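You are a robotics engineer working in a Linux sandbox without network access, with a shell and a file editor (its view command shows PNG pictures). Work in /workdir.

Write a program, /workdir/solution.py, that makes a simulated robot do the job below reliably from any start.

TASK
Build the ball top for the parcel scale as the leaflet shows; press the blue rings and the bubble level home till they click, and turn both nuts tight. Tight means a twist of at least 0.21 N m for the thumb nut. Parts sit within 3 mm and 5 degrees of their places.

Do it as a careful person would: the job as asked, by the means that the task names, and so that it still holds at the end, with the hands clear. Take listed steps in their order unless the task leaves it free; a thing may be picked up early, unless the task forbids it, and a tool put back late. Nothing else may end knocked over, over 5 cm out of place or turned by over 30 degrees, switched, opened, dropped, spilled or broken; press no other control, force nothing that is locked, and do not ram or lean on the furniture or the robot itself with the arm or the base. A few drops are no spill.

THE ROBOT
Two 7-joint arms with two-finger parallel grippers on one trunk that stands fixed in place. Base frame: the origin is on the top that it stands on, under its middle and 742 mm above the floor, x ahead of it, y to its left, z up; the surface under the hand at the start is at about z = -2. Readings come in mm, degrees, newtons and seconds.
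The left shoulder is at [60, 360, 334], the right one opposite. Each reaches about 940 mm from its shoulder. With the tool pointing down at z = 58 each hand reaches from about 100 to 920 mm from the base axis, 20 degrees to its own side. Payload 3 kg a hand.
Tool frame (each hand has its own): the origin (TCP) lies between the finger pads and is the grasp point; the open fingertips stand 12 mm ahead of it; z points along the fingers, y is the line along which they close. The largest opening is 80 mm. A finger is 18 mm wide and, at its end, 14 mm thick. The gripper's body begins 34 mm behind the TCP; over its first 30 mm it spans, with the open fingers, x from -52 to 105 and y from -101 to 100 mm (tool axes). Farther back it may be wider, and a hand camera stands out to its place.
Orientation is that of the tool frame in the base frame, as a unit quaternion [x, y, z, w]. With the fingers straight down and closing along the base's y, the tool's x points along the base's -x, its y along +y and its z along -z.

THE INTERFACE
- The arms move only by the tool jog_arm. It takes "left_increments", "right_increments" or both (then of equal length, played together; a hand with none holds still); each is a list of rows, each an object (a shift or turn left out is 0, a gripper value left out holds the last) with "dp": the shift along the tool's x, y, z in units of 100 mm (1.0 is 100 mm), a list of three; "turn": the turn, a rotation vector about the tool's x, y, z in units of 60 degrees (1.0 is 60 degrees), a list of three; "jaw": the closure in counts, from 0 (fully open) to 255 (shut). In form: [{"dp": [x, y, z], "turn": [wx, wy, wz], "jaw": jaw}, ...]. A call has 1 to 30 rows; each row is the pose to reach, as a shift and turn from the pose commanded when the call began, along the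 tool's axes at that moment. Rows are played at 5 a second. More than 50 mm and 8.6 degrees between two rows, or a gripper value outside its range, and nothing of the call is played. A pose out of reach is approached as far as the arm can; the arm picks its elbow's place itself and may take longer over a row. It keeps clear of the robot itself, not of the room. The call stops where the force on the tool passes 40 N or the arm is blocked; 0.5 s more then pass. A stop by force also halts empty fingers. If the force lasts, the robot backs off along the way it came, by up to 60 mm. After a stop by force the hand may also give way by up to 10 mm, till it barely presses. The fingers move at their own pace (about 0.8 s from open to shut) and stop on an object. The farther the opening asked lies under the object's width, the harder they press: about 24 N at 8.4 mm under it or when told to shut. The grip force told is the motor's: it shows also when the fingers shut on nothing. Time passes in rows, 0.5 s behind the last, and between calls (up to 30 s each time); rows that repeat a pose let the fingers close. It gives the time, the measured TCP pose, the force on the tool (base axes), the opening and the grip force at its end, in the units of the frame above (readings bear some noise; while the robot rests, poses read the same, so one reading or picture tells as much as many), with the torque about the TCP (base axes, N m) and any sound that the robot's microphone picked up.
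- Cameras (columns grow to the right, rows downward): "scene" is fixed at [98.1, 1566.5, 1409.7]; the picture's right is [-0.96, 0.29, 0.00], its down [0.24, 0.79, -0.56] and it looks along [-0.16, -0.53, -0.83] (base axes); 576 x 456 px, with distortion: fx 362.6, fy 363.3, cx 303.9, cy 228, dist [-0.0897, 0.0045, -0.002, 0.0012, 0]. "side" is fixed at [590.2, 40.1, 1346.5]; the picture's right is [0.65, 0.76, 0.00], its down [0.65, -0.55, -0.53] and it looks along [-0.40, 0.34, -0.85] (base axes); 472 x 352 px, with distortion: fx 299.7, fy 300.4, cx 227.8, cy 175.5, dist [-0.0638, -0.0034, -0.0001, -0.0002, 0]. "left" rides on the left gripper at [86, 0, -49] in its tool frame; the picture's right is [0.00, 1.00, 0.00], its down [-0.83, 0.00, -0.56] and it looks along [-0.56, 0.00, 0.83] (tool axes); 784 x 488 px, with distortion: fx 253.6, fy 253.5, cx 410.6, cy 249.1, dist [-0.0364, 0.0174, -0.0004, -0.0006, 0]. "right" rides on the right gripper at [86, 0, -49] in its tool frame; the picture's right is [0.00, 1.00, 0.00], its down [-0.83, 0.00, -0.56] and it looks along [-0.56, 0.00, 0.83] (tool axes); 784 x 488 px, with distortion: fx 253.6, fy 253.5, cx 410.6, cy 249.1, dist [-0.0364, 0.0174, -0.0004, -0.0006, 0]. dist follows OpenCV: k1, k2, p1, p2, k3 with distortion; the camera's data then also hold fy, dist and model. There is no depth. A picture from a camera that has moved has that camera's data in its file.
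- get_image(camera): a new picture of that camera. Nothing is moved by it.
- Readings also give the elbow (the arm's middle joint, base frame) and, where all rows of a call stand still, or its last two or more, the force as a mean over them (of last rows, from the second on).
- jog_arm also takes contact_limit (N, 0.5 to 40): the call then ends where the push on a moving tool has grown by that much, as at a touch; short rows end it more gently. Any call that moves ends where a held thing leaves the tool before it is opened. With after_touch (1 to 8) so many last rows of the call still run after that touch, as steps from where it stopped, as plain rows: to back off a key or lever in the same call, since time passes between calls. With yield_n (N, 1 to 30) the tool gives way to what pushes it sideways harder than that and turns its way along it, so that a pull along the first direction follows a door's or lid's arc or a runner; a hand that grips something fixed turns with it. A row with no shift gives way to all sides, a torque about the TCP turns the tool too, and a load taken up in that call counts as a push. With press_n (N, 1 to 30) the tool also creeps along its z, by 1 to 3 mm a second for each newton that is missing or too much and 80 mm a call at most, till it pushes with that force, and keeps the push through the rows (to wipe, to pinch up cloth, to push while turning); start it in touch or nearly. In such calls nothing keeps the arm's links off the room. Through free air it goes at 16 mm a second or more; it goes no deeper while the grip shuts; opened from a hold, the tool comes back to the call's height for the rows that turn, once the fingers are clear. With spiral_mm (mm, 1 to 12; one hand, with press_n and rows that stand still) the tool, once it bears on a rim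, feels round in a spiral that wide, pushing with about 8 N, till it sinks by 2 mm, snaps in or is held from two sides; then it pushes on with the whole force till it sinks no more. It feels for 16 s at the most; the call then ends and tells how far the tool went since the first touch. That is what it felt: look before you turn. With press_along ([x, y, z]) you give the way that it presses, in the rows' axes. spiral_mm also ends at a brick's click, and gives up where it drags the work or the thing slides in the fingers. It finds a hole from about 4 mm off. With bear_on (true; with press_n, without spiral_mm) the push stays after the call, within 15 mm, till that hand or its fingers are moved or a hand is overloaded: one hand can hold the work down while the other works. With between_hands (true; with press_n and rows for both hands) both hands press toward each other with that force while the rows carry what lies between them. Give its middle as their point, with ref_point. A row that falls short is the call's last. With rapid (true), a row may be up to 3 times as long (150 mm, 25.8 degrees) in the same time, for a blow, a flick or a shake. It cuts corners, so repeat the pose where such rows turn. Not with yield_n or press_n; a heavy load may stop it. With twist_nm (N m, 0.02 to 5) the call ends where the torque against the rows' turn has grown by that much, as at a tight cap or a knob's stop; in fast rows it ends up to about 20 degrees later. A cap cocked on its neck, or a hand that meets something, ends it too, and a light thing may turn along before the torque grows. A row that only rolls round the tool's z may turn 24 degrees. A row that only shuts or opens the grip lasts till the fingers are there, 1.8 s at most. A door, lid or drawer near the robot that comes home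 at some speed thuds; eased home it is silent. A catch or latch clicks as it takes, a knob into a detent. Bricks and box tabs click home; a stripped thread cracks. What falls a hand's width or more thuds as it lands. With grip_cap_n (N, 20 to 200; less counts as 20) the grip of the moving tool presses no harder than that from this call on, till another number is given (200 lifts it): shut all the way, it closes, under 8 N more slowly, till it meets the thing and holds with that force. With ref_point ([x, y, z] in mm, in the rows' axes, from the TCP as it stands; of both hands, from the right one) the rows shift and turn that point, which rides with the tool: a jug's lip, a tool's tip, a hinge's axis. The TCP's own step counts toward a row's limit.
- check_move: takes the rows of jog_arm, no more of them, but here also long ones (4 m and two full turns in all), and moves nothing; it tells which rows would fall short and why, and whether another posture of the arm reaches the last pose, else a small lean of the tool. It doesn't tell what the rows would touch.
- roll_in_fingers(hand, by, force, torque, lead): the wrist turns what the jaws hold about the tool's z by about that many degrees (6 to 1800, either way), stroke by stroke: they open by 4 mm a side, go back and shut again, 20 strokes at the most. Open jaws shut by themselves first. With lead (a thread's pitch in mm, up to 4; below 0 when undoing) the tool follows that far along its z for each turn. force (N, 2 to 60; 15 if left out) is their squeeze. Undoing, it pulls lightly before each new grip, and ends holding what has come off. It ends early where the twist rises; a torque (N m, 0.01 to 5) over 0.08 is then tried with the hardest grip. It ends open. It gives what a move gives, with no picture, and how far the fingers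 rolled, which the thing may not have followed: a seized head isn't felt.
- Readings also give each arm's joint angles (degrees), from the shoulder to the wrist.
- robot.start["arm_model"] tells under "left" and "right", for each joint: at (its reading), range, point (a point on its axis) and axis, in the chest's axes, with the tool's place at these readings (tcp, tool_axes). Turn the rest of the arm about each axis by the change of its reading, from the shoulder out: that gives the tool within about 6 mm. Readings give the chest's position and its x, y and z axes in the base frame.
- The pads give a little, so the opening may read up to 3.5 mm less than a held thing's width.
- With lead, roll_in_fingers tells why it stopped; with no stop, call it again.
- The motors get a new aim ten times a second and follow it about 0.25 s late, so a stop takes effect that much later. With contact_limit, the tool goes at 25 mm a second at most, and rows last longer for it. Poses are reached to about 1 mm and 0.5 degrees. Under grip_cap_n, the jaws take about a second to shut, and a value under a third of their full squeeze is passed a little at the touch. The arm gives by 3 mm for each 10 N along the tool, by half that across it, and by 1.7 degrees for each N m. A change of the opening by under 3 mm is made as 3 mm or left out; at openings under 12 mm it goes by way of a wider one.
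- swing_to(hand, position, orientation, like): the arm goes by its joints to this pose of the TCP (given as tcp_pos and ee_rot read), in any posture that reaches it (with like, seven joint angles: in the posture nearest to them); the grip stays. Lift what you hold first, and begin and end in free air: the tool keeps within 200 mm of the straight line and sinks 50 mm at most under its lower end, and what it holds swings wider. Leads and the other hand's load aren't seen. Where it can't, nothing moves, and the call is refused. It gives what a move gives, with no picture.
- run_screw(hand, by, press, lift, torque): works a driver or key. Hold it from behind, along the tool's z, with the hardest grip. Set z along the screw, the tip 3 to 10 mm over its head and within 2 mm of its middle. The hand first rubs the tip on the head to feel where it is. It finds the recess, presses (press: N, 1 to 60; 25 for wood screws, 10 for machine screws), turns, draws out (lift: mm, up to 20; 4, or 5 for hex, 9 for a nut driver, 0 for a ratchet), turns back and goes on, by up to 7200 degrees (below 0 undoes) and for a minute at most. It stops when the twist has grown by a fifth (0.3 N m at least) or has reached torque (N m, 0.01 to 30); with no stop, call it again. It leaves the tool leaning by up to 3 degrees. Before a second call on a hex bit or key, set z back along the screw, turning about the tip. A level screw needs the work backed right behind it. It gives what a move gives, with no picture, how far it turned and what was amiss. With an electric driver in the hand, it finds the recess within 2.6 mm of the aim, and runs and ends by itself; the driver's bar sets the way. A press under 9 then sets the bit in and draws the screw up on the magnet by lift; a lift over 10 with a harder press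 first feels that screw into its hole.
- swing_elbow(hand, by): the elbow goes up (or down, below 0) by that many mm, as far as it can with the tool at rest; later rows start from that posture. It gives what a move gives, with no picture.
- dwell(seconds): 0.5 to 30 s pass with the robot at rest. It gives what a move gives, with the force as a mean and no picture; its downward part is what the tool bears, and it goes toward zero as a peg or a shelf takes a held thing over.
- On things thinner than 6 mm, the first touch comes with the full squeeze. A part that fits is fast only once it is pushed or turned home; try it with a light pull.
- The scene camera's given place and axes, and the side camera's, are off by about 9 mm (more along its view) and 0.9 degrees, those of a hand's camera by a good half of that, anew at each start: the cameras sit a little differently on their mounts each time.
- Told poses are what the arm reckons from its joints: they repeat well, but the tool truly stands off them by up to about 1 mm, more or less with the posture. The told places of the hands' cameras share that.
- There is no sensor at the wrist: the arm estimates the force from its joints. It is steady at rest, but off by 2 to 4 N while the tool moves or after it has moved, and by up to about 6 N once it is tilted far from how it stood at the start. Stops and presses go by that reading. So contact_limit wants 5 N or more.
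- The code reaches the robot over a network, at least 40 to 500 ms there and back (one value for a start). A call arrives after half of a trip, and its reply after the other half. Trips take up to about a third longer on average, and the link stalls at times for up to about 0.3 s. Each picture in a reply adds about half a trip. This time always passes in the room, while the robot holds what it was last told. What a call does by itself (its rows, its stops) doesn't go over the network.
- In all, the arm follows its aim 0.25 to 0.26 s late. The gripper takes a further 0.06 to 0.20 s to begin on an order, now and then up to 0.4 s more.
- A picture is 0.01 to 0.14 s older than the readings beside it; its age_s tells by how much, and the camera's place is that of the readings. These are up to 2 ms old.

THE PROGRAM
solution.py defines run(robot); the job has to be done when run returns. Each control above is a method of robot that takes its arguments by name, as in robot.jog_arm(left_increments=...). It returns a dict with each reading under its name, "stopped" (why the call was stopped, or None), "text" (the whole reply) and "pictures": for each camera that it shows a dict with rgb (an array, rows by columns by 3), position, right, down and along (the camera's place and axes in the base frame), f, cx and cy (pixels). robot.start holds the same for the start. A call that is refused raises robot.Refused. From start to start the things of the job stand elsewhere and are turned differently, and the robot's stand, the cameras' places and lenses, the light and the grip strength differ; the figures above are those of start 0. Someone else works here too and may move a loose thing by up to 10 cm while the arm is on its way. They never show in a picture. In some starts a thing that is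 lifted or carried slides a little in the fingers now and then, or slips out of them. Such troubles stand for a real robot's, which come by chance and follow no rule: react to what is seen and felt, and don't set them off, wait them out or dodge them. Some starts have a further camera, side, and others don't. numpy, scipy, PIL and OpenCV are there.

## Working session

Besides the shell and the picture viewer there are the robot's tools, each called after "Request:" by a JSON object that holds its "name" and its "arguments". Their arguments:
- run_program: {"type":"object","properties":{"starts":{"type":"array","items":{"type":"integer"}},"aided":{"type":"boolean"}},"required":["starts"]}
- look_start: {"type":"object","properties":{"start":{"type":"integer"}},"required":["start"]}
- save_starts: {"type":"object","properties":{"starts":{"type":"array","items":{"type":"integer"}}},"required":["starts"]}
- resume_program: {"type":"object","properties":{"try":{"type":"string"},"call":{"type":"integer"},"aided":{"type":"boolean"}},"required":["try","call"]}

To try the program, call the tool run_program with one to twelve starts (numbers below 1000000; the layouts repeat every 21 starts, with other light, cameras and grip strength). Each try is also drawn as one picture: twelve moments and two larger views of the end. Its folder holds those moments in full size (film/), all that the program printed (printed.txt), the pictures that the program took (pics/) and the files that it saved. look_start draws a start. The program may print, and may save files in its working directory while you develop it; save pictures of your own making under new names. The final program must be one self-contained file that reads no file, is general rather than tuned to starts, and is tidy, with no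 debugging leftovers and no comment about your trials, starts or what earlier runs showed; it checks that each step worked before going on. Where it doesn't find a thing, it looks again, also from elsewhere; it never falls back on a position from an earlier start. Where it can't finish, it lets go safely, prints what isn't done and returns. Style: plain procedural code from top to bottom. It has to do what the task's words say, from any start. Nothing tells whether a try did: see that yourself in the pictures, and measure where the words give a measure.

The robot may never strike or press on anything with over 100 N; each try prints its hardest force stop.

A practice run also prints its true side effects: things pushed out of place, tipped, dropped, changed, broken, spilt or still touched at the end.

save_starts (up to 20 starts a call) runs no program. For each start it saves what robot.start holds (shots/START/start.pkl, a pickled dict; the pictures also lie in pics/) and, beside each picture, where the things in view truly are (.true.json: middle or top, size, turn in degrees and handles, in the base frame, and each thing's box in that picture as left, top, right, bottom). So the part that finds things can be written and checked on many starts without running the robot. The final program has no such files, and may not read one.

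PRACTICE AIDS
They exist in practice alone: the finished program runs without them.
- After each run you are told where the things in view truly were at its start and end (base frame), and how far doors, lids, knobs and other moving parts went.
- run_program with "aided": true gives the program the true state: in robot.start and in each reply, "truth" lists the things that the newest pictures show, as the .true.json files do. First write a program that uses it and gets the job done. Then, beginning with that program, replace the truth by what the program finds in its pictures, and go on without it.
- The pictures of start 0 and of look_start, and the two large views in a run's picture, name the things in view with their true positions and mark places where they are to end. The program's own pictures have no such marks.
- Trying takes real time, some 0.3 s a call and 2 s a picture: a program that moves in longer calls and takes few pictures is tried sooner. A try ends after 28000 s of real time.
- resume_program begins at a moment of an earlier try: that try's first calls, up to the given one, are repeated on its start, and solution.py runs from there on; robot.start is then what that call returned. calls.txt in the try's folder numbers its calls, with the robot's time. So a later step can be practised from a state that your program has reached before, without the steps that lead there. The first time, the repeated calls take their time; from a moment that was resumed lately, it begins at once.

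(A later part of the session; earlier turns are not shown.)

```bash
cd /workdir && cat src/30_motion.py src/70_pick.py
```

```text
# ---------------------------------------------------------------- motion

def jaw_counts(opening):
    return int(np.clip(round(255 * (1 - opening / 80)), 0, 255))


def play(w, hand, rows, **options):
    """Plays rows, keeps track of the commanded pose and tells whether they all ran."""
    place, axes = w.aim[hand]
    w.reading = w.robot.jog_arm(**{hand + "_increments": rows}, **options)
    w.clicked |= any(sound in str(w.reading.get("heard")) for sound in ("snap", "click"))
    whole = not w.reading["stopped"] and "out of reach" not in w.reading["text"]
    shift = axes @ np.array(rows[-1].get("dp", (0, 0, 0))) * 100
    if whole and "press_n" not in options:
        w.aim[hand] = place + shift, axes @ turn(np.array(rows[-1].get("turn", (0, 0, 0))) * 60)
    elif "on the row's line" in w.reading["text"] and "twist_nm" not in options:
        w.aim[hand] = place + unit(shift) * (unit(shift) @ (pose_of(w, hand)[0] - place)), axes
    else:
        w.aim[hand] = pose_of(w, hand)
    return whole


def move(w, hand, place, axes=None, speed=150.0, opening=None, **options):
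    """Goes straight to a pose, at a speed in mm a second."""
    while True:
        start, start_axes = w.aim[hand]
        shift = start_axes.T @ (place - start)
        twist = np.zeros(3) if axes is None else turn_vector(start_axes.T @ axes)
        count = int(max(np.linalg.norm(shift) * 5 / speed, np.linalg.norm(twist) / 8)) + 1
        rows = [{"dp": (shift * k / count / 100).tolist(), "turn": (twist * k / count / 60).tolist()}
                for k in range(1, min(count, 30) + 1)]
        if opening is not None:
            rows[0]["jaw"] = jaw_counts(opening)
        whole = play(w, hand, rows, **options)
        if count <= 30 or not whole:
            return whole


def shift_by(w, hand, shift, **options):
    return move(w, hand, w.aim[hand][0] + shift, **options)


def steer(w, hand, place, axes, **options):
    """Like move, but makes up for how far the tool now stands off its commanded pose."""
    (aimed, aimed_axes), (told, told_axes) = w.aim[hand], pose_of(w, hand)
    return move(w, hand, place + aimed - told, aimed_axes @ told_axes.T @ axes, **options)


def set_opening(w, hand, opening):
    play(w, hand, [{"jaw": jaw_counts(opening)}])
    return w.reading[hand + "_opening"]


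def swing_leg(w, hand, joints, splits=3):
    """Swings straight to a posture, in shorter legs if the robot refuses; tells whether the tool got there."""
    origins, frames = link_frames(hand, joints)
    try:
        w.reading = w.robot.swing_to(hand=hand, position=origins[0, 6].tolist(), like=joints.tolist(),
                                     orientation=Rotation.from_matrix(frames[0, 6]).as_quat().tolist())
    except w.robot.Refused:
        halves = (joints_of(w, hand) + joints) / 2, joints
        return splits > 0 and all(swing_leg(w, hand, stop, splits - 1) for stop in halves)
    w.aim[hand] = pose_of(w, hand) if w.reading["stopped"] else (origins[0, 6], frames[0, 6])
    return not w.reading["stopped"]


def short_legs(w, hand, way, outline):
    """Cuts the legs of a way that pass near tall things into short ones, from which the arm can't stray far."""
    stops = []
    for start, end in zip([joints_of(w, hand), *way], way):
        origins, frames = link_frames(hand, np.linspace(start, end, 20))
        points = origins[:, 6:] + outline @ frames[:, 6].transpose(0, 2, 1)
        near = (w.arm_map[1][cells(points)] > np.maximum(points[..., 2] - w.bench, 200)).any()
        stops.extend(np.linspace(start, end, 2 + near * int(np.abs(end - start).max() / 30))[1:])
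    return stops


def swing(w, hand, goal):
    """Swings the arm, with whatever it holds, to a posture; tells whether it got there."""
    for attempt in range(4):
        outline = np.vstack([hand_outline(w.reading[hand + "_opening"]), w.load[hand]])
        way = find_way(w, hand, goal, outline, detour=attempt > 1)
        if way is None:
            break
        way = short_legs(w, hand, way, outline)
        for stop, joints in enumerate(way, 1):
            if not swing_leg(w, hand, joints):
                break
            if stop == len(way):
                return True
            planned, taken = link_frames(hand, [joints, joints_of(w, hand)])[0]
            if np.abs(planned - taken).max() > 60:
                break
        if w.reading["stopped"]:
            break
    w.dead_ends[hand].append(goal)
    return False


def park(w, hand):
    posture = rest_posture(w, hand)
    return np.abs(joints_of(w, hand) - posture).max() < 15 or swing(w, hand, posture)


def look_at(w, hand, spot, height, yaw, slant=12.0):
    """Takes a picture of a spot on the bench from that height, facing about along yaw; None if out of reach."""
    options = [(yaw + a, s) for a in (0, 20, -20, 45, -45, 80, -80, 125, -125, 180) for s in (slant, 0, 22, 36)]
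    axes = np.array([tool_axes(y, CAMERA_SLANT - 8 - s) for y, s in options])
    sight = np.array([turn([0, 0, y]) @ [np.tan(np.radians(s)), 0, -1] for y, s in options])
    places = np.array([spot[0], spot[1], w.bench]) - height * sight - axes @ CAMERA_IN_TOOL
    usable = np.flatnonzero(hand_room(w, places, axes, np.vstack([hand_outline(80), w.load[hand]])) >= 4)
    if not len(usable):
        return None
    index, joints = find_postures(w, hand, places[usable], axes[usable], seeds=6)
    cost = rate_postures(w, hand, joints)[1]
    cost += (np.abs(np.array(options) - [yaw, slant]) @ [1 / 30, 1 / 12])[usable[index]]
    for k in np.argsort(cost)[:min(4, np.isfinite(cost).sum())]:
        if swing(w, hand, joints[k]):
            return take_picture(w, hand)
    return None


# ---------------------------------------------------------------- picking up

def make_hold(kind, hand, pose, tool):
    """How a part at that pose lies in a hand at that pose."""
    place, axes = tool
    return SimpleNamespace(kind=kind, hand=hand, offset=(pose[:3] - place) @ axes, axes=axes.T @ pose_axes(pose))


def held_pose(hold, tool):
    along = (tool[1] @ hold.axes)[:, 0]
    return np.array([*(tool[0] + tool[1] @ hold.offset), heading(along), -np.degrees(np.arcsin(along[2]))])


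def tool_for(hold, base, yaw):
    """The tool's pose that has the held part upright with its base at that place."""
    axes = turn([0, 0, yaw]) @ hold.axes.T
    return base - axes @ hold.offset, axes


def tip_depth(axes):
    """How far the fingers' lowest corner lies under the TCP."""
    return FINGERTIP * abs(axes[2, 2]) + 9 * abs(axes[2, 0])


def base_height(w, hold):
    return held_pose(hold, pose_of(w, hold.hand))[2] - w.bench


def part_outline(kind):
    """Points round a part, in its own frame."""
    middles, radius = np.arange(-100, 101, 10) if kind.endswith("bar") else [0], KINDS[kind].radius + 2
    return np.vstack([circle((x, 0, z), radius, 8)[:, 0] for x in middles for z in (0, KINDS[kind].height)])


def note_load(w, hold):
    w.load[hold.hand] = hold.offset + part_outline(hold.kind) @ hold.axes.T


def release_height(hold):
    """How low the part's base is taken: to its seat, but a ball only till the fingertips are near the cup's rim."""
    place, axes = tool_for(hold, np.zeros(3), 0)
    return KINDS["ball"].entry + 1.8 - place[2] + tip_depth(axes) if hold.kind == "ball" else KINDS[hold.kind].seat


def plan_setting(w, hold, spot):
    """From which side to bring a held part to its spot, or None."""
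    yaws = np.arange(0, 360, 180 if hold.kind == "bar" else 10)
    base = on_platter(w, spot, release_height(hold))
    places, axes = map(np.array, zip(*(tool_for(hold, base, w.platter[3] + yaw) for yaw in yaws)))
    off_middle = np.linalg.norm((places + axes @ CAMERA_IN_TOOL - w.platter[:3])[:, :2], axis=1)
    plan = best_pose(w, hold.hand, places, axes, (off_middle / 150) ** 2, KINDS[hold.kind].width + 9,
                     KINDS[hold.kind].entry + HOVER - release_height(hold), unwound=hold.kind == "nut")
    if plan:
        plan.yaw, plan.hold = yaws[plan.index], hold
    return plan


def plain_grasps(kind, pitch):
    """Grasps as rows of the TCP's x, y and z from the part's base, the hand's roll and its yaw.

    A fallen cup is taken with the wrist toward its mouth, and a fallen bar so that one end is free for the other hand.
    """
    yaws, slides = range(0, 360, 10), [0]
    if kind.endswith("bar"):
        yaws, slides = (0, 180), range(-96, 97 if kind == "bar" else -23, 24)
    if kind == "fallen cup":
        yaws = [180 * (pitch < 0)]
    height = KINDS[kind].grip - FINGERTIP + tip_depth(tool_axes(0, pitch))
    return np.array([(slide, 0, height, 0, yaw) for slide in slides for yaw in yaws])


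def roomiest_grasps(w, part, pitch, opening):
    """Varies each plain grasp bit by bit to gain room; gives the grasps, their tool poses and what the changes cost."""
    kind, plain = KINDS[part.kind], plain_grasps(part.kind, pitch)[:, None]
    most = np.array((4, opening / 2 - kind.radius - 3) + ((6, 12, 0) if kind.length else (3, 5, 8)))
    limits = np.array([-most * [1, 1, 0, 1, 1], most])
    limits[int(pitch > 0), 0] += np.clip(pitch / 6, -5.5, 5.5)
    grasps, count = plain[:, 0], 500 // len(plain)
    for _ in range(10):
        changes = w.random.standard_cauchy((len(plain), count, 5)) / 3 * (w.random.random((len(plain), count, 5)) < 0.4)
        changes[:, 0] = 0
        changes = np.clip(grasps[:, None] - plain + changes * most, *limits)
        grasps = (plain + changes).reshape(-1, 5)
        costs = (np.abs(plain[..., 0]) / 12 + np.abs(changes) @ [1, 0.25, 0.5, 0.4, 0.01]).ravel()
        frames = pose_axes(part.pose) @ turn(np.outer(grasps[:, 4], UP))
        places = part.pose[:3] + (frames @ grasps[:, :3, None])[..., 0]
        axes = frames @ turn(np.outer(grasps[:, 3], [1, 0, 0])) @ tool_axes(0, pitch)
        best = (costs + cramp(w, places, axes, opening)).reshape(-1, count).argmin(1) + count * np.arange(len(plain))
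        grasps = grasps[best]
    return grasps, places[best], axes[best], costs[best]


def plan_grasp(w, part, hand, pitch):
    """The best way for a hand to grasp a part with that pitch, or None; other openings may gain room."""
    radius, best, lowest = KINDS[part.kind].radius, None, COLLISION
    for opening, extra in ((2 * radius + 12, 0), (2 * radius + 6, 1.5), (80, 2)):
        if best and best.cost < extra + 2.5 or np.linalg.norm(part.pose[:3] - shoulder(hand)) > 1000:
            break
        grasps, places, axes, costs = roomiest_grasps(w, part, pitch, opening)
        totals = costs + extra + cramp(w, places, axes, opening)
        costs, lowest = np.where(totals < lowest, costs + extra, np.inf), np.minimum(lowest, totals)
        plan = best_pose(w, hand, places, axes, costs, opening, LIFT, roundabout=True)
        if plan and (not best or plan.cost < best.cost):
            best, centred = plan, grasps[plan.index, :3] * [1, 0, 1]
            best.hold = make_hold(part.kind, hand, np.zeros(5), (centred, tool_axes(0, pitch)))
            best.dbg = grasps[plan.index].round().astype(int), 0, [hand_room(w, best.place[None], best.axes[None], o, b)[0] for o, b in zip(np.split(hand_outline(opening), [FINGER_POINTS]), (0, .3))], best.out.round()
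    return best


def choose_grasp(w, part, spot):
    """The best grasp of either hand; it is direct if the part can go to its spot without being put down first."""
    note_obstacles(w, but=part)
    best = None
    for hand in (w.main, OTHER[w.main]):
        for pitch in KINDS[part.kind].pitches:
            extra = abs(pitch) / 3 + 4 * (hand != w.main)
            plan = None if best and best.cost < extra + 0.5 else plan_grasp(w, part, hand, pitch)
            if plan:
                setting = spot and abs(pitch) <= KINDS[part.kind].lean and plan_setting(w, plan.hold, spot)
                plan.part, plan.direct = part, bool(setting)
                plan.cost += extra + (max(setting.cost - 3, 0) if plan.direct else 10)
                best = plan if not best or plan.cost < best.cost else best
    note_obstacles(w)
    return best


def use_hand(w, hand):
    """Gets the other arm out of the way, and measures this hand's camera mount on the platter if that's still due."""
    park(w, OTHER[hand])
    if not w.mount[hand][3:].any():
        set_opening(w, hand, 80)
        bearing = heading(w.platter[:3] - shoulder(hand))
        views = [look_at(w, hand, w.platter, height, bearing + yaw, 22)
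                 for height, yaw in ((330, 0), (240, -30), (240, 30))]
        views = list(filter(None, views))
        if views:
            measure_mount(views)
            fit_platter(w, views, w.platter, (0.5, 0.5, 0.5, 0.1, 0.001), calibrate=True)


def approach(w, plan):
    """Brings the open hand to the top of a plan's retreat; tells whether it got there."""
    use_hand(w, plan.hand)
    set_opening(w, plan.hand, plan.opening)
    return swing(w, plan.hand, plan.joints)


def spot_again(w, part, view):
    """The pose of a part in a close picture, or None if it isn't about where it was.

    A grazing view can't tell how far off the part is, so that is left as it was.
    """
    pose = part.pose
    if KINDS[part.kind].length:
        pose, fit = likeliest_shift(part.kind, [view], pose, shift_grid(5, 5, 0), 3)
        pose, share = fit_part(part.kind, [view], pose, (3, 3, 1, 2, 0.01), (5, 3, 2))
        w.robot.note("   seen again", part.kind, round(share, 2), round(fit, 2), pose - part.pose)
        return pose if (fit > 0.12 if part.kind == "fallen cup" else share > 0.6) else None
    score = part_score(part.kind, [view], make_chart(pose, 35, 1.25), pose[2])[22:35, 22:35].max()
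    pose, fit = likeliest_shift(part.kind, [view], pose, shift_grid(7, 7, 0), 0.5 if part.kind == "ball" else 3)
    if part.kind != "ball":
        pose = fit_part(part.kind, [view], pose, (2, 2, 0.5, 0.01, 0.01), (2, 2))[0]
    w.robot.note("   seen again", part.kind, round(score, 2), round(fit, 2), pose[:3] - part.pose[:3])
    sight = unit(pose[:3] - camera_pose(view)[0])
    grazing = sight[2] > -0.5
    if grazing:
        pose[:2] -= unit(sight[:2]) * (unit(sight[:2]) @ (pose - part.pose)[:2])
    return pose if fit + score / 2 > (0.42 if part.kind == "ball" or grazing else 0.7) else None


def feel_down(w, hand, depth, speed=12.0, force=6):
    """Lowers the hand slowly; tells whether it went all the way without meeting that force."""
    return shift_by(w, hand, -depth * UP, speed=speed, contact_limit=force)


def grip(w, hand):
    play(w, hand, [{"jaw": 255}] * 2)
    return w.reading[hand + "_opening"]


def holding(w, hold):
    excess = w.reading[hold.hand + "_opening"] - KINDS[hold.kind].width
    return -9 < excess < 4 and "left the tool" not in w.reading["text"]


def let_go(w, hand, opening):
    play(w, hand, [{"jaw": jaw_counts(opening)}] * 3)
    w.load[hand] = np.zeros((0, 3))


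def withdraw(w, plan):
    """Takes the hand out along its planned retreat."""
    corner = np.append(w.aim[plan.hand][0][:2], max(plan.place[2] + plan.lift, w.aim[plan.hand][0][2]))
    for place in (corner, plan.place + plan.out)[:1 + plan.out[:2].any()]:
        move(w, plan.hand, place, speed=80 if plan.lift <= LIFT else 40)
        if "left the tool" in w.reading["text"]:
            move(w, plan.hand, place, speed=40)


def reach_in(w, grasp, place, axes):
    """Lowers the open hand round a part, by feel where it is among things; tells whether it got there."""
    hand, outline = grasp.hand, place + hand_outline(grasp.opening) @ axes.T
    if grasp.lift < LIFT:
        free = grasp.lift - 8
        move(w, hand, place + grasp.lift * UP, axes, speed=25, contact_limit=10)
    else:
        free = (np.maximum(w.hand_maps[2][cells(outline)], 27) + w.bench - outline[:, 2]).max()
        free = min(free + 5, LIFT - 10)
        move(w, hand, place + (free + 8) * UP, axes, speed=80)
    if not w.reading["stopped"] and steer(w, hand, place + free * UP, axes, speed=30):
        feel_down(w, hand, pose_of(w, hand)[0][2] - place[2], speed=16)
    if pose_of(w, hand)[0][2] < place[2] - 0.7:
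        shift_by(w, hand, 1.2 * UP)
    return np.linalg.norm(pose_of(w, hand)[0] - place) < 4.5


def enter_gap(w, grasp):
    """Takes the hand down between tall things by feel, clear of the wall if it touches that; tells whether it did."""
    hand, top = grasp.hand, grasp.place + grasp.lift * UP
    if not steer(w, hand, top, grasp.axes, speed=8, contact_limit=10):
        shift_by(w, hand, np.append(-1.5 * w.wall[0], 0))
    return np.linalg.norm(pose_of(w, hand)[0] - top) < 7 and feel_down(w, hand, grasp.lift - LIFT, speed=16, force=12)


def pick_up(w, part, grasp):
    """Looks at the part from close above, grasps it and lifts it; gives how it is held, or None."""
    hand, hold, place = grasp.hand, grasp.hold, grasp.place
    near = grasp.lift <= LIFT or enter_gap(w, grasp)
    pose = spot_again(w, part, take_picture(w, hand)) if near else None
    if pose is not None:
        swivel = turn([0, 0, pose[3] - part.pose[3]])
        place, axes, part.pose = pose[:3] + swivel @ (place - part.pose[:3]), swivel @ grasp.axes, pose
        near = reach_in(w, grasp, place, axes)
    if pose is None or not near:
        w.dead_ends[hand].append(grasp.joints)
        withdraw(w, grasp)
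        return None
    if grip(w, hand) > KINDS[part.kind].width + 4 and part.kind == "cup":
        let_go(w, hand, grasp.opening)
        shift_by(w, hand, 2.5 * UP)
        grip(w, hand)
    hold.offset += (place - pose_of(w, hand)[0]) @ axes * [1, 0, 1]
    if holding(w, hold):
        w.parts = [other for other in w.parts if other is not part]
        note_load(w, hold)
        note_obstacles(w)
    else:
        let_go(w, hand, grasp.opening)
    withdraw(w, grasp)
    return hold if holding(w, hold) else None


def plain_hold(kind, hand, pitch=0, slide=0):
    return make_hold(kind, hand, np.zeros(5), (np.array([slide, 0, KINDS[kind].grip]), tool_axes(0, pitch)))


def plain_setting(w, kind, spot):
    """How either hand can best set a part of that kind on its spot, or None."""
    for pitch in (pitch for pitch in KINDS[kind].pitches if abs(pitch) <= KINDS[kind].lean):
        plans = list(filter(None, (plan_setting(w, plain_hold(kind, hand, pitch), spot) for hand in SIDE)))
        if plans:
            return min(plans, key=lambda plan: plan.cost + 3 * (plan.hand != w.main))
    return None


def put_down(w, hold, taker):
    """Sets a held part on a free patch of the bench within easy reach of the taker; tells whether it did."""
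    hand, kind = hold.hand, KINDS[hold.kind]
    spots = make_chart(w.platter, 400, 25).points.reshape(-1, 2)
    spots = spots[(spots @ w.wall[0] > w.front) & ~w.reserved[cells(spots)]]
    spots = np.c_[spots, np.full(len(spots), w.bench + 1)]
    tools = [tool_for(hold, spots, yaw) for yaw in range(0, 360, 30)]
    places, axes = np.vstack([tool[0] for tool in tools]), np.repeat([tool[1] for tool in tools], len(spots), 0)
    costs = 4.0 * (len(MARGINS) - hand_room(w, places + 2 * UP, axes, w.load[hand], below=0)) ** 2
    costs += w.random.random(len(places)) + np.linalg.norm(places - w.aim[hand][0], axis=1) / 150
    costs += sum(((np.linalg.norm(places - shoulder(each), axis=1) - 540) / 130) ** 2 for each in (hand, taker))
    plan = best_pose(w, hand, places, axes, np.where(costs < 30, costs, np.inf), kind.width + 9, LIFT)
    if not plan or not swing(w, hand, plan.joints):
        return False
    move(w, hand, plan.place + 15 * UP, plan.axes, speed=80)
    feel_down(w, hand, 20)
    if not holding(w, hold):
        return False
    x, y, _, yaw, _ = held_pose(hold, pose_of(w, hand))
    w.parts.append(SimpleNamespace(kind=hold.kind.split()[-1], pose=np.array([x, y, w.bench, yaw, 0]), score=2))
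    let_go(w, hand, kind.width + 9)
    withdraw(w, plan)
    note_obstacles(w)
    return True


def right_cup(w, hold):
    """Reckons a fallen cup as upright in the hand, so that putting it down pitches the hand the other way."""
    pitch = np.degrees(np.arcsin(hold.axes[0, 2]))
    axes = tool_axes(0, np.clip(pitch - np.sign(pitch) * FALLEN_CUP[4], -30, 46)).T
    hold.offset, hold.axes = hold.offset + 19 * hold.axes[:, 2] + FALLEN_CUP[0] * axes[:, 2], axes
    note_load(w, hold)
    return hold


def right_bar(w, hold):
    """Holds the fallen bar out sideways, so that it is upright, and takes it from above with the other hand."""
    giver, taker = hold.hand, OTHER[hold.hand]
    places = np.array([(x, 0, z) for x in (260, 320) for z in (150, 250, 380)], float)
    sideways = np.repeat([turn([-90 * SIDE[giver], 0, 0]) @ TOOL_DOWN], len(places), 0)
    costs = places[:, 2] / 100 + 5 * (len(MARGINS) - hand_room(w, places, sideways, w.load[giver]))
    offer = best_pose(w, giver, places, sideways, costs, 80, 10)
    if not offer or not swing(w, giver, offer.joints):
        return hold
    place, axes = pose_of(w, giver)
    middle, along = place + axes @ (hold.offset + 10 * hold.axes[:, 2]), axes @ hold.axes[:, 0]
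    taken = plain_hold("bar", taker, slide=along @ (middle - place) - 115)
    grasp, axes = tool_for(taken, middle - 13 * UP, heading(-along))
    plan = best_pose(w, taker, grasp[None], axes[None], np.zeros(1), 60, LIFT)
    set_opening(w, taker, 60)
    if plan and swing(w, taker, plan.joints):
        if feel_down(w, taker, LIFT, speed=20, force=10) and grip(w, taker) and holding(w, taken):
            let_go(w, giver, 60)
            shift_by(w, giver, -100 * w.aim[giver][1][:, 2], speed=80)
            note_load(w, taken)
            park(w, giver)
            return taken
        let_go(w, taker, 60)
        withdraw(w, plan)
    park(w, taker)
    return hold
```

```bash
cd /workdir && cat src/80_place.py src/85_shift.py src/90_run.py
```

```text
# ---------------------------------------------------------------- setting in

def see_held(w, hold, view):
    """Measures anew how the part lies in the fingers, where it may have slid, and masks it in the picture.

    A ball's outline is too faint to tell its distance, so it is only looked for across the line of sight.
    """
    expected, bar = held_pose(hold, view.tool), hold.kind == "bar"
    shifts = shift_grid(5, 0.5, 8) @ turn([0, 0, expected[3]]).T
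    if hold.kind == "ball":
        shifts = shift_grid(0, 0, 5)[:, 2:] * unit(np.cross(view.tool[0] - camera_pose(view)[0], view.tool[1][:, 1]))
    pose, fit = likeliest_shift(hold.kind, [view], expected, shifts, 0.5 if hold.kind == "ball" else 3)
    if fit > 0.2:
        if hold.kind != "ball":
            pose = fit_part(hold.kind, [view], pose, (2, 1, 2, 0.01 + 0.3 * bar, 0.01 + bar), (3 + 3 * bar, 2))[0]
        vars(hold).update(vars(make_hold(hold.kind, hold.hand, pose, view.tool)))
        note_load(w, hold)
    w.robot.note("   held", hold.kind, round(fit, 2), (pose - expected)[:3] @ pose_axes(expected), (pose - expected)[3:])
    ahead = w.load[hold.hand][w.load[hold.hand][:, 0] < CAMERA_IN_TOOL[0] + 30]
    corners = project(view, view.tool[0] + ahead @ view.tool[1].T).clip(-2000, 3000)
    cv2.fillConvexPoly(view.clear, cv2.convexHull(np.rint(corners).astype(np.int32)), 0)


def track_platter(w, views):
    """Measures the platter's pose anew, also if someone has moved it; gives how far it has moved, or None."""
    pose, share = fit_platter(w, views, w.platter, (3, 3, 1, 2, 0.001))
    w.robot.note("   platter", round(share, 2), pose[:4] - w.platter[:4])
    if share < (0.4 if np.abs(pose[:4] - w.platter[:4]).max() < 2 else 0.55):
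        pose = spot_platter(w, views[0], 0.6, 3)
        if pose is None:
            return None
    moved = np.abs(pose[:4] - w.platter[:4]).max()
    w.platter, w.bench = pose, pose[2] - PLATTER_TOP
    if moved > 3:
        note_obstacles(w)
    return moved


def bring_over(w, hold, spot):
    """Carries a part to just above its spot and lines it up by eye; tells whether that worked."""
    hand, entry = hold.hand, KINDS[hold.kind].entry
    for _ in range(3):
        plan = plan_setting(w, hold, spot)
        if not plan or not swing(w, hand, plan.joints):
            return False
        for go, height in ((move, 18), (steer, 10), (steer, 4)):
            if height > 4:
                view = take_picture(w, hand)
                see_held(w, hold, view)
                moved = track_platter(w, [view])
                if moved is None:
                    return False
                if moved > 8:
                    break
            place, axes = tool_for(hold, on_platter(w, spot, entry + height), w.platter[3] + plan.yaw)
            if not go(w, hand, place, axes, speed=3 * height + 10) or not holding(w, hold):
                return False
        else:
            w.robot.note("   off", (held_pose(hold, pose_of(w, hand))[:3] - on_platter(w, spot, entry)) @ pose_axes(held_pose(hold, pose_of(w, hand))))
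            return True
    return False


def push_till_click(w, hand):
    """Pushes down from a touch, harder each time, with no more travel than the arm's give and the click take up."""
    for force in (12, 20, 30):
        if not w.clicked:
            feel_down(w, hand, 2.5 + 0.25 * force, speed=5, force=force)
    return w.clicked


def lower(w, hold, lowest):
    """Lowers a held part, on past passing touches, till its base is that low or it rests; gives how low it got."""
    for _ in range(4):
        before = base_height(w, hold)
        if before < lowest + 1 or feel_down(w, hold.hand, before - lowest) or base_height(w, hold) > before - 1.5:
            break
    w.robot.note("   base", round(base_height(w, hold), 1))
    return base_height(w, hold)


def insert(w, hold):
    """Lowers a lined-up part into its place, feeling for the way in where it catches; tells whether it went in."""
    lowest = release_height(hold)
    inside = lowest + (8 if hold.kind == "nut" else 4)
    for reach in (3, 4, None):
        if lower(w, hold, lowest) < inside or w.clicked:
            return holding(w, hold)
        if not reach or hold.kind == "ball" or not holding(w, hold):
            break
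        play(w, hold.hand, [{}] * 8, press_n=4, spiral_mm=reach, press_along=(-hold.axes[:, 2]).tolist())
        if base_height(w, hold) < inside + 1.4 * (hold.kind == "nut"):
            return holding(w, hold)
    return False


def press_home(w, hand, kind, spot):
    """Presses on a ring or the level with the fingertips; tells whether it clicked."""
    axes = tool_axes(heading(-w.aim[hand][1][:, 0]))
    top = on_platter(w, spot, KINDS[kind].seat + KINDS[kind].height + FINGERTIP)
    move(w, hand, top + 16 * UP, axes, speed=60)
    set_opening(w, hand, 25 if kind == "ring" else 0)
    steer(w, hand, top + 8 * UP, axes, speed=30)
    feel_down(w, hand, 12, speed=5)
    push_till_click(w, hand)
    w.robot.note("   fingertips", w.clicked, pose_of(w, hand)[0] - top)
    move(w, hand, top + HOVER * UP, axes, speed=100)
    return w.clicked


def roll_room(w, hand):
    """How far the tool can roll about its axis from here, backward and forward."""
    (place, axes), room = w.aim[hand], []
    for way in (-1, 1):
        joints, angle = joints_of(w, hand), 0
        while angle < 360:
            rolled = axes @ turn([0, 0, way * (angle + 10)])
            joints, reached = solve_joints(hand, joints, place, rolled, 4)
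            spare = np.minimum(joints - JOINT_RANGE[0], JOINT_RANGE[1] - joints)[0]
            if (not reached or (spare < [3, 3, 3, 2, 3, 3, 20]).any()
                    or arm_gap(w, hand, joints, joints_of(w, OTHER[hand]), JOG_MARGIN) < 7
                    or hand_room(w, place[None], rolled[None], hand_outline(NUT_OPENING)[FINGER_POINTS:]) < 2):
                break
            angle += 10
        room.append(angle)
    return room


def roll(w, hand, angle, step=22.0, sink=0.0, **options):
    """Rolls the tool about its axis, clockwise from above, by a step a row."""
    count = min(int(abs(angle) / step) + 1, 30)
    return play(w, hand, [{"dp": [0, 0, sink * k / count / 100], "turn": [0, 0, angle * k / count / 60]}
                          for k in range(1, count + 1)], **options)


def start_thread(w, hold, angle):
    """Turns a nut about its own axis, however it lies in the fingers, with a light push."""
    turns = np.linspace(0, -angle * hold.axes[:, 2], int(angle / 8) + 2)[1:]
    shifts = [hold.offset - turn(vector) @ hold.offset - hold.axes[:, 2] for vector in turns]
    play(w, hold.hand, [{"dp": (shift / 100).tolist(), "turn": (vector / 60).tolist()}
                        for shift, vector in zip(shifts, turns)], twist_nm=0.4)


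def stroke(w, hand, angle, step, limit):
    """Grips the nut, turns it and lets go; tells whether it resisted with the limit or let the fingers slip."""
    grip(w, hand)
    roll(w, hand, angle, step, twist_nm=limit)
    resisted, loaded = "torque grew" in w.reading["text"], w.reading[hand + "_moment"][2]
    set_opening(w, hand, NUT_OPENING)
    w.robot.note("   stroke", angle, resisted, round(loaded - w.reading[hand + "_moment"][2], 2))
    return resisted or abs(loaded - w.reading[hand + "_moment"][2]) > 1.2 * TIGHT


def tighten(w, hold):
    """Runs a nut down its stud stroke by stroke till it is tight; tells whether it is."""
    hand, nut = hold.hand, KINDS["nut"]
    home = np.append(held_pose(hold, pose_of(w, hand))[:2], w.bench + nut.seat + nut.grip)
    turned = min(roll_room(w, hand)[1], 160)
    start_thread(w, hold, turned)
    set_opening(w, hand, NUT_OPENING)
    while turned < 11 * 360:
        move(w, hand, home + max(5 - turned / 360, -0.5) * UP, tool_axes(heading(-w.aim[hand][1][:, 0])))
        roll(w, hand, -(roll_room(w, hand)[0] // 30 * 30 or 20))
        angle = max(roll_room(w, hand)[1], 20)
        if stroke(w, hand, angle, 22, 1.4 * TIGHT) and turned > 3.5 * 360:
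            roll(w, hand, -min(roll_room(w, hand)[0], 60))
            if stroke(w, hand, 30, 3, 1.7 * TIGHT):
                return True
        turned += angle
    return False


def bulge(view, pose):
    """By how much the middle of a ball's place outshines what is round it; the flat floor of an empty cup doesn't."""
    chart = make_chart(pose, 10, 0.5)
    grey, distance = flatten(view, chart, pose[2] + GLINT_HEIGHT)[0].mean(2), np.hypot(*(chart.points - pose[:2]).T)
    return grey[distance < 6].max() / (np.percentile(grey[(distance > 7.5) & (distance < 9)], 90) + 1) - 1


def in_place(w, kind, spot, views):
    """Whether the pictures show a part of that kind on its spot."""
    pose = seat_pose(w, kind, spot)
    if not views:
        return False
    if kind == "ball":
        score = np.median([bulge(view, pose) for view in views])
    elif kind == "bar":
        score = likeliest_shift(kind, views, pose, shift_grid(2, 2, 0), 3)[1]
    else:
        score = max(part_score(kind, views, make_chart(pose, 30, 1.25), pose[2] + rise)[20:29, 20:29].max()
                    for rise in ((0, 4, 8) if kind == "nut" else (0,)))
    w.robot.note("   check", kind, spot, round(score, 2))
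    return score > 0.42


def set_in(w, hold, spot):
    """Puts a held part in its place, makes it fast and lets go; tells whether that felt and looks right."""
    hand, kind, w.clicked = hold.hand, KINDS[hold.kind], False
    if not bring_over(w, hold, spot):
        return False
    done = insert(w, hold)
    if done:
        w.robot.note("   in", (held_pose(hold, pose_of(w, hand))[:3] - on_platter(w, spot, 0)) @ pose_axes(held_pose(hold, pose_of(w, hand))))
        if hold.kind in CLICKING:
            done = push_till_click(w, hand)
        if hold.kind == "nut":
            done = tighten(w, hold)
        let_go(w, hand, kind.width + 9)
    shift_by(w, hand, (kind.entry + HOVER - base_height(w, hold)) * UP, speed=100 if done else 50)
    if not done:
        return False
    view = take_picture(w, hand)
    track_platter(w, [view])
    return w.clicked or in_place(w, hold.kind, spot, [view])


def make_fast(w, kind, spot):
    """Presses home or tightens a part that already lies on its spot; tells whether it is fast."""
    if kind != "nut" and (kind not in CLICKING or w.clicked):
        return True
    plan = plain_setting(w, kind, spot)
    if not plan or not approach(w, plan):
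        return False
    track_platter(w, [take_picture(w, plan.hand)])
    if kind in CLICKING:
        return press_home(w, plan.hand, kind, spot)
    move(w, plan.hand, plan.place + 7 * UP, speed=16, contact_limit=8)
    grip(w, plan.hand)
    tight = holding(w, plan.hold) and tighten(w, plan.hold)
    let_go(w, plan.hand, NUT_OPENING)
    withdraw(w, plan)
    return tight


# ---------------------------------------------------------------- making room round the platter

def awkwardness(w, shifts):
    """For each shift of the platter, by how much its spots lie out of easy reach and its studs too near the robot."""
    spots = np.array([on_platter(w, spot)[:2] for spot in STUDS + [BAR_SPOT] + CUP_HOLES])[:, None] + shifts
    radii = np.array([np.linalg.norm(spots - shoulder(hand)[:2], axis=2) for hand in SIDE])
    crowding = np.maximum(250 - radii.min(0), 185 - np.linalg.norm(spots, axis=2))[:3]
    return np.maximum(335 - radii, radii - 770).min(0).clip(0).sum(0) + 2 * crowding.clip(0).sum(0)


def swept(w, points, shift, margin):
    """Which of the points on the bench the platter passes over in a straight shift."""
    return np.any([platter_footprint(w, points - step, margin) for step in np.linspace(0, shift, 25)[1:]], 0)


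def in_the_way(w, shift):
    return [part for part in w.parts
            if swept(w, (part.pose[:3] + part_outline(part.kind) @ pose_axes(part.pose).T)[:, :2], shift, 6).any()]


def plan_shift(w):
    """The shift of the platter that is most worth its trouble; it may be none at all."""
    shifts = make_chart(np.zeros(2), 320, 10).points.reshape(-1, 2)
    costs = awkwardness(w, shifts) + np.linalg.norm(shifts, axis=1) / 10
    barred = map_points()[(w.room > 0) | (np.abs(map_points() @ w.wall[0] - w.front + 30) < CELL)]
    barred = barred[platter_footprint(w, barred, 340) & ~platter_footprint(w, barred, 10)]
    least, best = awkwardness(w, np.zeros((1, 2)))[0] - 60, np.zeros(2)
    for k in np.argsort(costs):
        if costs[k] < least and not swept(w, barred, shifts[k], 8).any():
            cost = costs[k] + sum(25 if part.kind in ("ball", "bar") else 12 for part in in_the_way(w, shifts[k]))
            if cost < least:
                least, best = cost, shifts[k]
    return best


def slide_plans(w, shift):
    """The ways in which a hand, with its fingers in two of the holes, can take the platter through a shift."""
    for hand, pair, way, pitch in product(SIDE, HANDLES, (1, -1), (0, 12, -12, 24, -24)):
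        first, second = (on_platter(w, spot, PLATTER_TOP + 20) for spot in pair[::way])
        axes = tool_axes(heading(second - first) + 90, pitch)[None]
        place = (first + second) / 2 - axes[:, :, 2] * [4, 4, 0]
        cost = abs(pitch) / 6 + sum(cramp(w, place + share * shift, axes, WEB_OPENING) for share in (0.5, 1))
        plan = best_pose(w, hand, place, axes, cost, WEB_OPENING, HOVER)
        if plan:
            joints = plan.joints[None]
            for _ in range(4):
                joints, cost = rate_postures(w, hand, joints, np.linspace(0, shift / 4, 5)[1:], 1)
                plan.cost += cost[0] / 2
            if plan.cost < COLLISION:
                yield plan


def slide_platter(w, shift):
    """Puts the fingers into two holes of the platter and slides it over the bench."""
    plan = min(slide_plans(w, shift), key=lambda option: option.cost, default=None)
    if not plan or not approach(w, plan):
        return
    hand, before = plan.hand, w.platter[:3]
    moved = track_platter(w, [take_picture(w, hand)])
    if moved is None or moved > 4:
        return
    steer(w, hand, plan.place + w.platter[:3] - before, plan.axes, speed=60)
    if feel_down(w, hand, 20, speed=6, force=10) and grip(w, hand) > 55:
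        start = pose_of(w, hand)[0]
        shift_by(w, hand, shift, speed=40)
        w.platter[:2] += (pose_of(w, hand)[0] - start)[:2]
    let_go(w, hand, plan.opening)
    shift_by(w, hand, LIFT * UP, speed=60)
    track_platter(w, [take_picture(w, hand)])
    note_obstacles(w)


# ---------------------------------------------------------------- the job

def new_world(robot):
    w = SimpleNamespace(robot=robot, reading=robot.start, bench=-4.0, random=np.random.default_rng(0),
                        mount={hand: np.zeros(6) for hand in SIDE}, load={hand: np.zeros((0, 3)) for hand in SIDE},
                        clicked=False, built=[], parts=[], misses=[], wall=None,
                        tall=np.zeros(MAP_SHAPE, np.float32), reserved=np.zeros(MAP_SHAPE, bool))
    w.aim = {hand: pose_of(w, hand) for hand in SIDE}
    w.dead_ends = {hand: [] for hand in SIDE}
    w.bracket = {hand: told_bracket(w, hand) for hand in SIDE}
    return w


def take_stock(w):
    """Surveys the bench, and takes the platter and the parts out of the room's map, since they will move."""
    list_parts(w, survey(w), w.platter, 540)
    points = map_points()
    w.front = min(pose[:2] @ w.wall[0] for pose in [w.platter] + [part.pose for part in w.parts])
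    covered = np.any([platter_footprint(w, points, 10)] + [footprint(p.kind, p.pose, points, 8) for p in w.parts], 0)
    w.room[((w.room < 3.5) | covered) & (w.tall == 0) & (w.room < WALL_HEIGHT)] = 0
    count, labels = cv2.connectedComponents(np.uint8(w.room > 0))
    sizes = np.bincount(labels[grow(np.uint8(covered), 9) == 0], minlength=count)
    w.room[(sizes[labels] < 4) & (w.room < 45)] = 0
    note_obstacles(w)


def look_about(w, middle, reach=260.0):
    """Finds the platter and the loose parts round a place anew; gives the pictures."""
    hand, bearing = w.main, heading(middle[:3] - shoulder(w.main))
    use_hand(w, hand)
    set_opening(w, hand, 80)
    views = [look_at(w, hand, middle, 290, bearing + yaw, slant)
             for yaw, slant in ((0, 4), (-70, 22), (-25, 26), (25, 26), (70, 22))]
    views = list(filter(None, views))
    if views:
        track_platter(w, views)
        list_parts(w, views, middle, reach)
        note_obstacles(w)
    w.robot.note("   looked about", len(views), [k for k in KINDS if missing(w, k)], [(p.kind, *p.pose[:3].round().tolist(), round(float(p.score), 2)) for p in w.parts if p.score < 0.7 or p.pose[2] > 10])
    return views


def choose_part(w, kind, spot):
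    """The loose part of a kind that is easiest to get, with its grasp; None if there is none."""
    best = None
    for part in sorted((part for part in w.parts if part.kind == kind), key=lambda part: -part.score):
        grasp = None if best and best.cost < 5 else choose_grasp(w, part, spot)
        if grasp:
            grasp.cost += 10 * misses(w, part)
            best = grasp if not best or grasp.cost < best.cost else best
    return best


def search_bench(w):
    """Finds the platter and all the loose parts anew."""
    use_hand(w, w.main)
    set_opening(w, w.main, 80)
    views = look_closely(w)
    if views:
        track_platter(w, views[3:] + views[:3])
        list_parts(w, views, w.platter, 680)
        note_obstacles(w)
    w.robot.note("   looked everywhere", len(views), [k for k in KINDS if missing(w, k)], [(p.kind, *p.pose[:3].round().tolist(), round(float(p.score), 2)) for p in w.parts if p.score < 0.7 or p.pose[2] > 10])


def fetch(w, grasp, spot):
    """Picks up a part and sets it in, or else puts it where it is easier to take; tells whether it is in."""
    kind = grasp.part.kind.split()[-1]
    w.robot.note("STEP", grasp.part.kind.replace("fallen ", "F"), spot, grasp.part.pose[:3], grasp.hand, round(grasp.cost, 1), grasp.direct, grasp.opening, "pitch", round(np.degrees(np.arcsin(grasp.axes[2, 0]))), *grasp.dbg)
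    if not approach(w, grasp):
        return False
    hold = pick_up(w, grasp.part, grasp)
    w.misses.append(grasp.part.pose[:3])
    if hold and grasp.direct and set_in(w, hold, spot):
        return True
    if hold and hold.kind != kind:
        hold = right_cup(w, hold) if kind == "cup" else right_bar(w, hold)
    if hold and holding(w, hold):
        setting = plain_setting(w, kind, spot)
        if any(holding(w, hold) and put_down(w, hold, setting.hand if setting else w.main) for _ in range(3)):
            if grasp.direct:
                look_about(w, w.platter)
            return False
        if holding(w, hold):
            raise Unfinished(f"there is no way on with the {kind}")
    w.robot.note("FAILED")
    released = hold and not len(w.load[hold.hand])
    w.load = {hand: np.zeros((0, 3)) for hand in SIDE}
    if not released:
        look_about(w, pose_of(w, hold.hand)[0] if hold else grasp.part.pose)
    return False


def make_room(w):
    """Slides the platter to where the hands can get at all its spots, after moving the loose parts out of its way."""
    for _ in range(9):
        shift = plan_shift(w)
        blockers = in_the_way(w, shift)
        w.robot.note("SHIFT", shift, [(p.kind, p.pose[:2].round()) for p in blockers], awkwardness(w, np.array([0 * shift, shift])).round())
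        if not shift.any():
            break
        w.reserved = swept(w, map_points(), shift, 45)
        if not blockers:
            slide_platter(w, np.append(shift, 0))
        elif grasp := choose_grasp(w, blockers[0], None):
            fetch(w, grasp, KINDS[blockers[0].kind.split()[-1]].spots[0])
    w.reserved[:] = False


def build_step(w, kind, spot):
    """Gets one part in. While one of its kind is missing, that may lie on this very spot, or anywhere on the bench."""
    w.dead_ends, w.clicked = {hand: [] for hand in SIDE}, False
    for _ in range(10):
        if missing(w, kind) and in_place(w, kind, spot, look_about(w, w.platter)):
            if make_fast(w, kind, spot):
                return
        else:
            if missing(w, kind):
                search_bench(w)
            grasp = choose_part(w, kind, spot)
            if not grasp and not any(w.dead_ends.values()):
                raise Unfinished(f"no {kind} is in sight and in reach")
            if not grasp:
                w.dead_ends = {hand: [] for hand in SIDE}
            elif fetch(w, grasp, spot):
                return
    raise Unfinished(f"the {kind} wouldn't go in")


def build(w):
    w.robot.save(w)
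    if not w.built:
        make_room(w)
    for kind in KINDS:
        for spot in KINDS[kind].spots:
            if not any(part.kind == kind and part.spot == spot for part in w.built):
                w.robot.save(w)
                build_step(w, kind, spot)
                w.built.append(SimpleNamespace(kind=kind, spot=spot))


def stand_clear(w):
    """Sets down what a hand still holds, right where it is, and takes the arms away."""
    for hand in SIDE:
        if len(w.load[hand]):
            place = w.aim[hand][0]
            feel_down(w, hand, place[2] - w.bench)
            let_go(w, hand, w.reading[hand + "_opening"] + 9)
            move(w, hand, place, speed=80)
        park(w, hand)


def run(robot):
    w = new_world(robot)
    try:
        take_stock(w)
        build(w)
        print("The ball top is built.")
    except (Unfinished, robot.Refused) as reason:
        lacking = {kind: len(KINDS[kind].spots) - sum(part.kind == kind for part in w.built) for kind in KINDS}
        print(f"Not finished: {reason}. Not fitted:", ", ".join(f"{n} x {kind}" for kind, n in lacking.items() if n))
    stand_clear(w)
```

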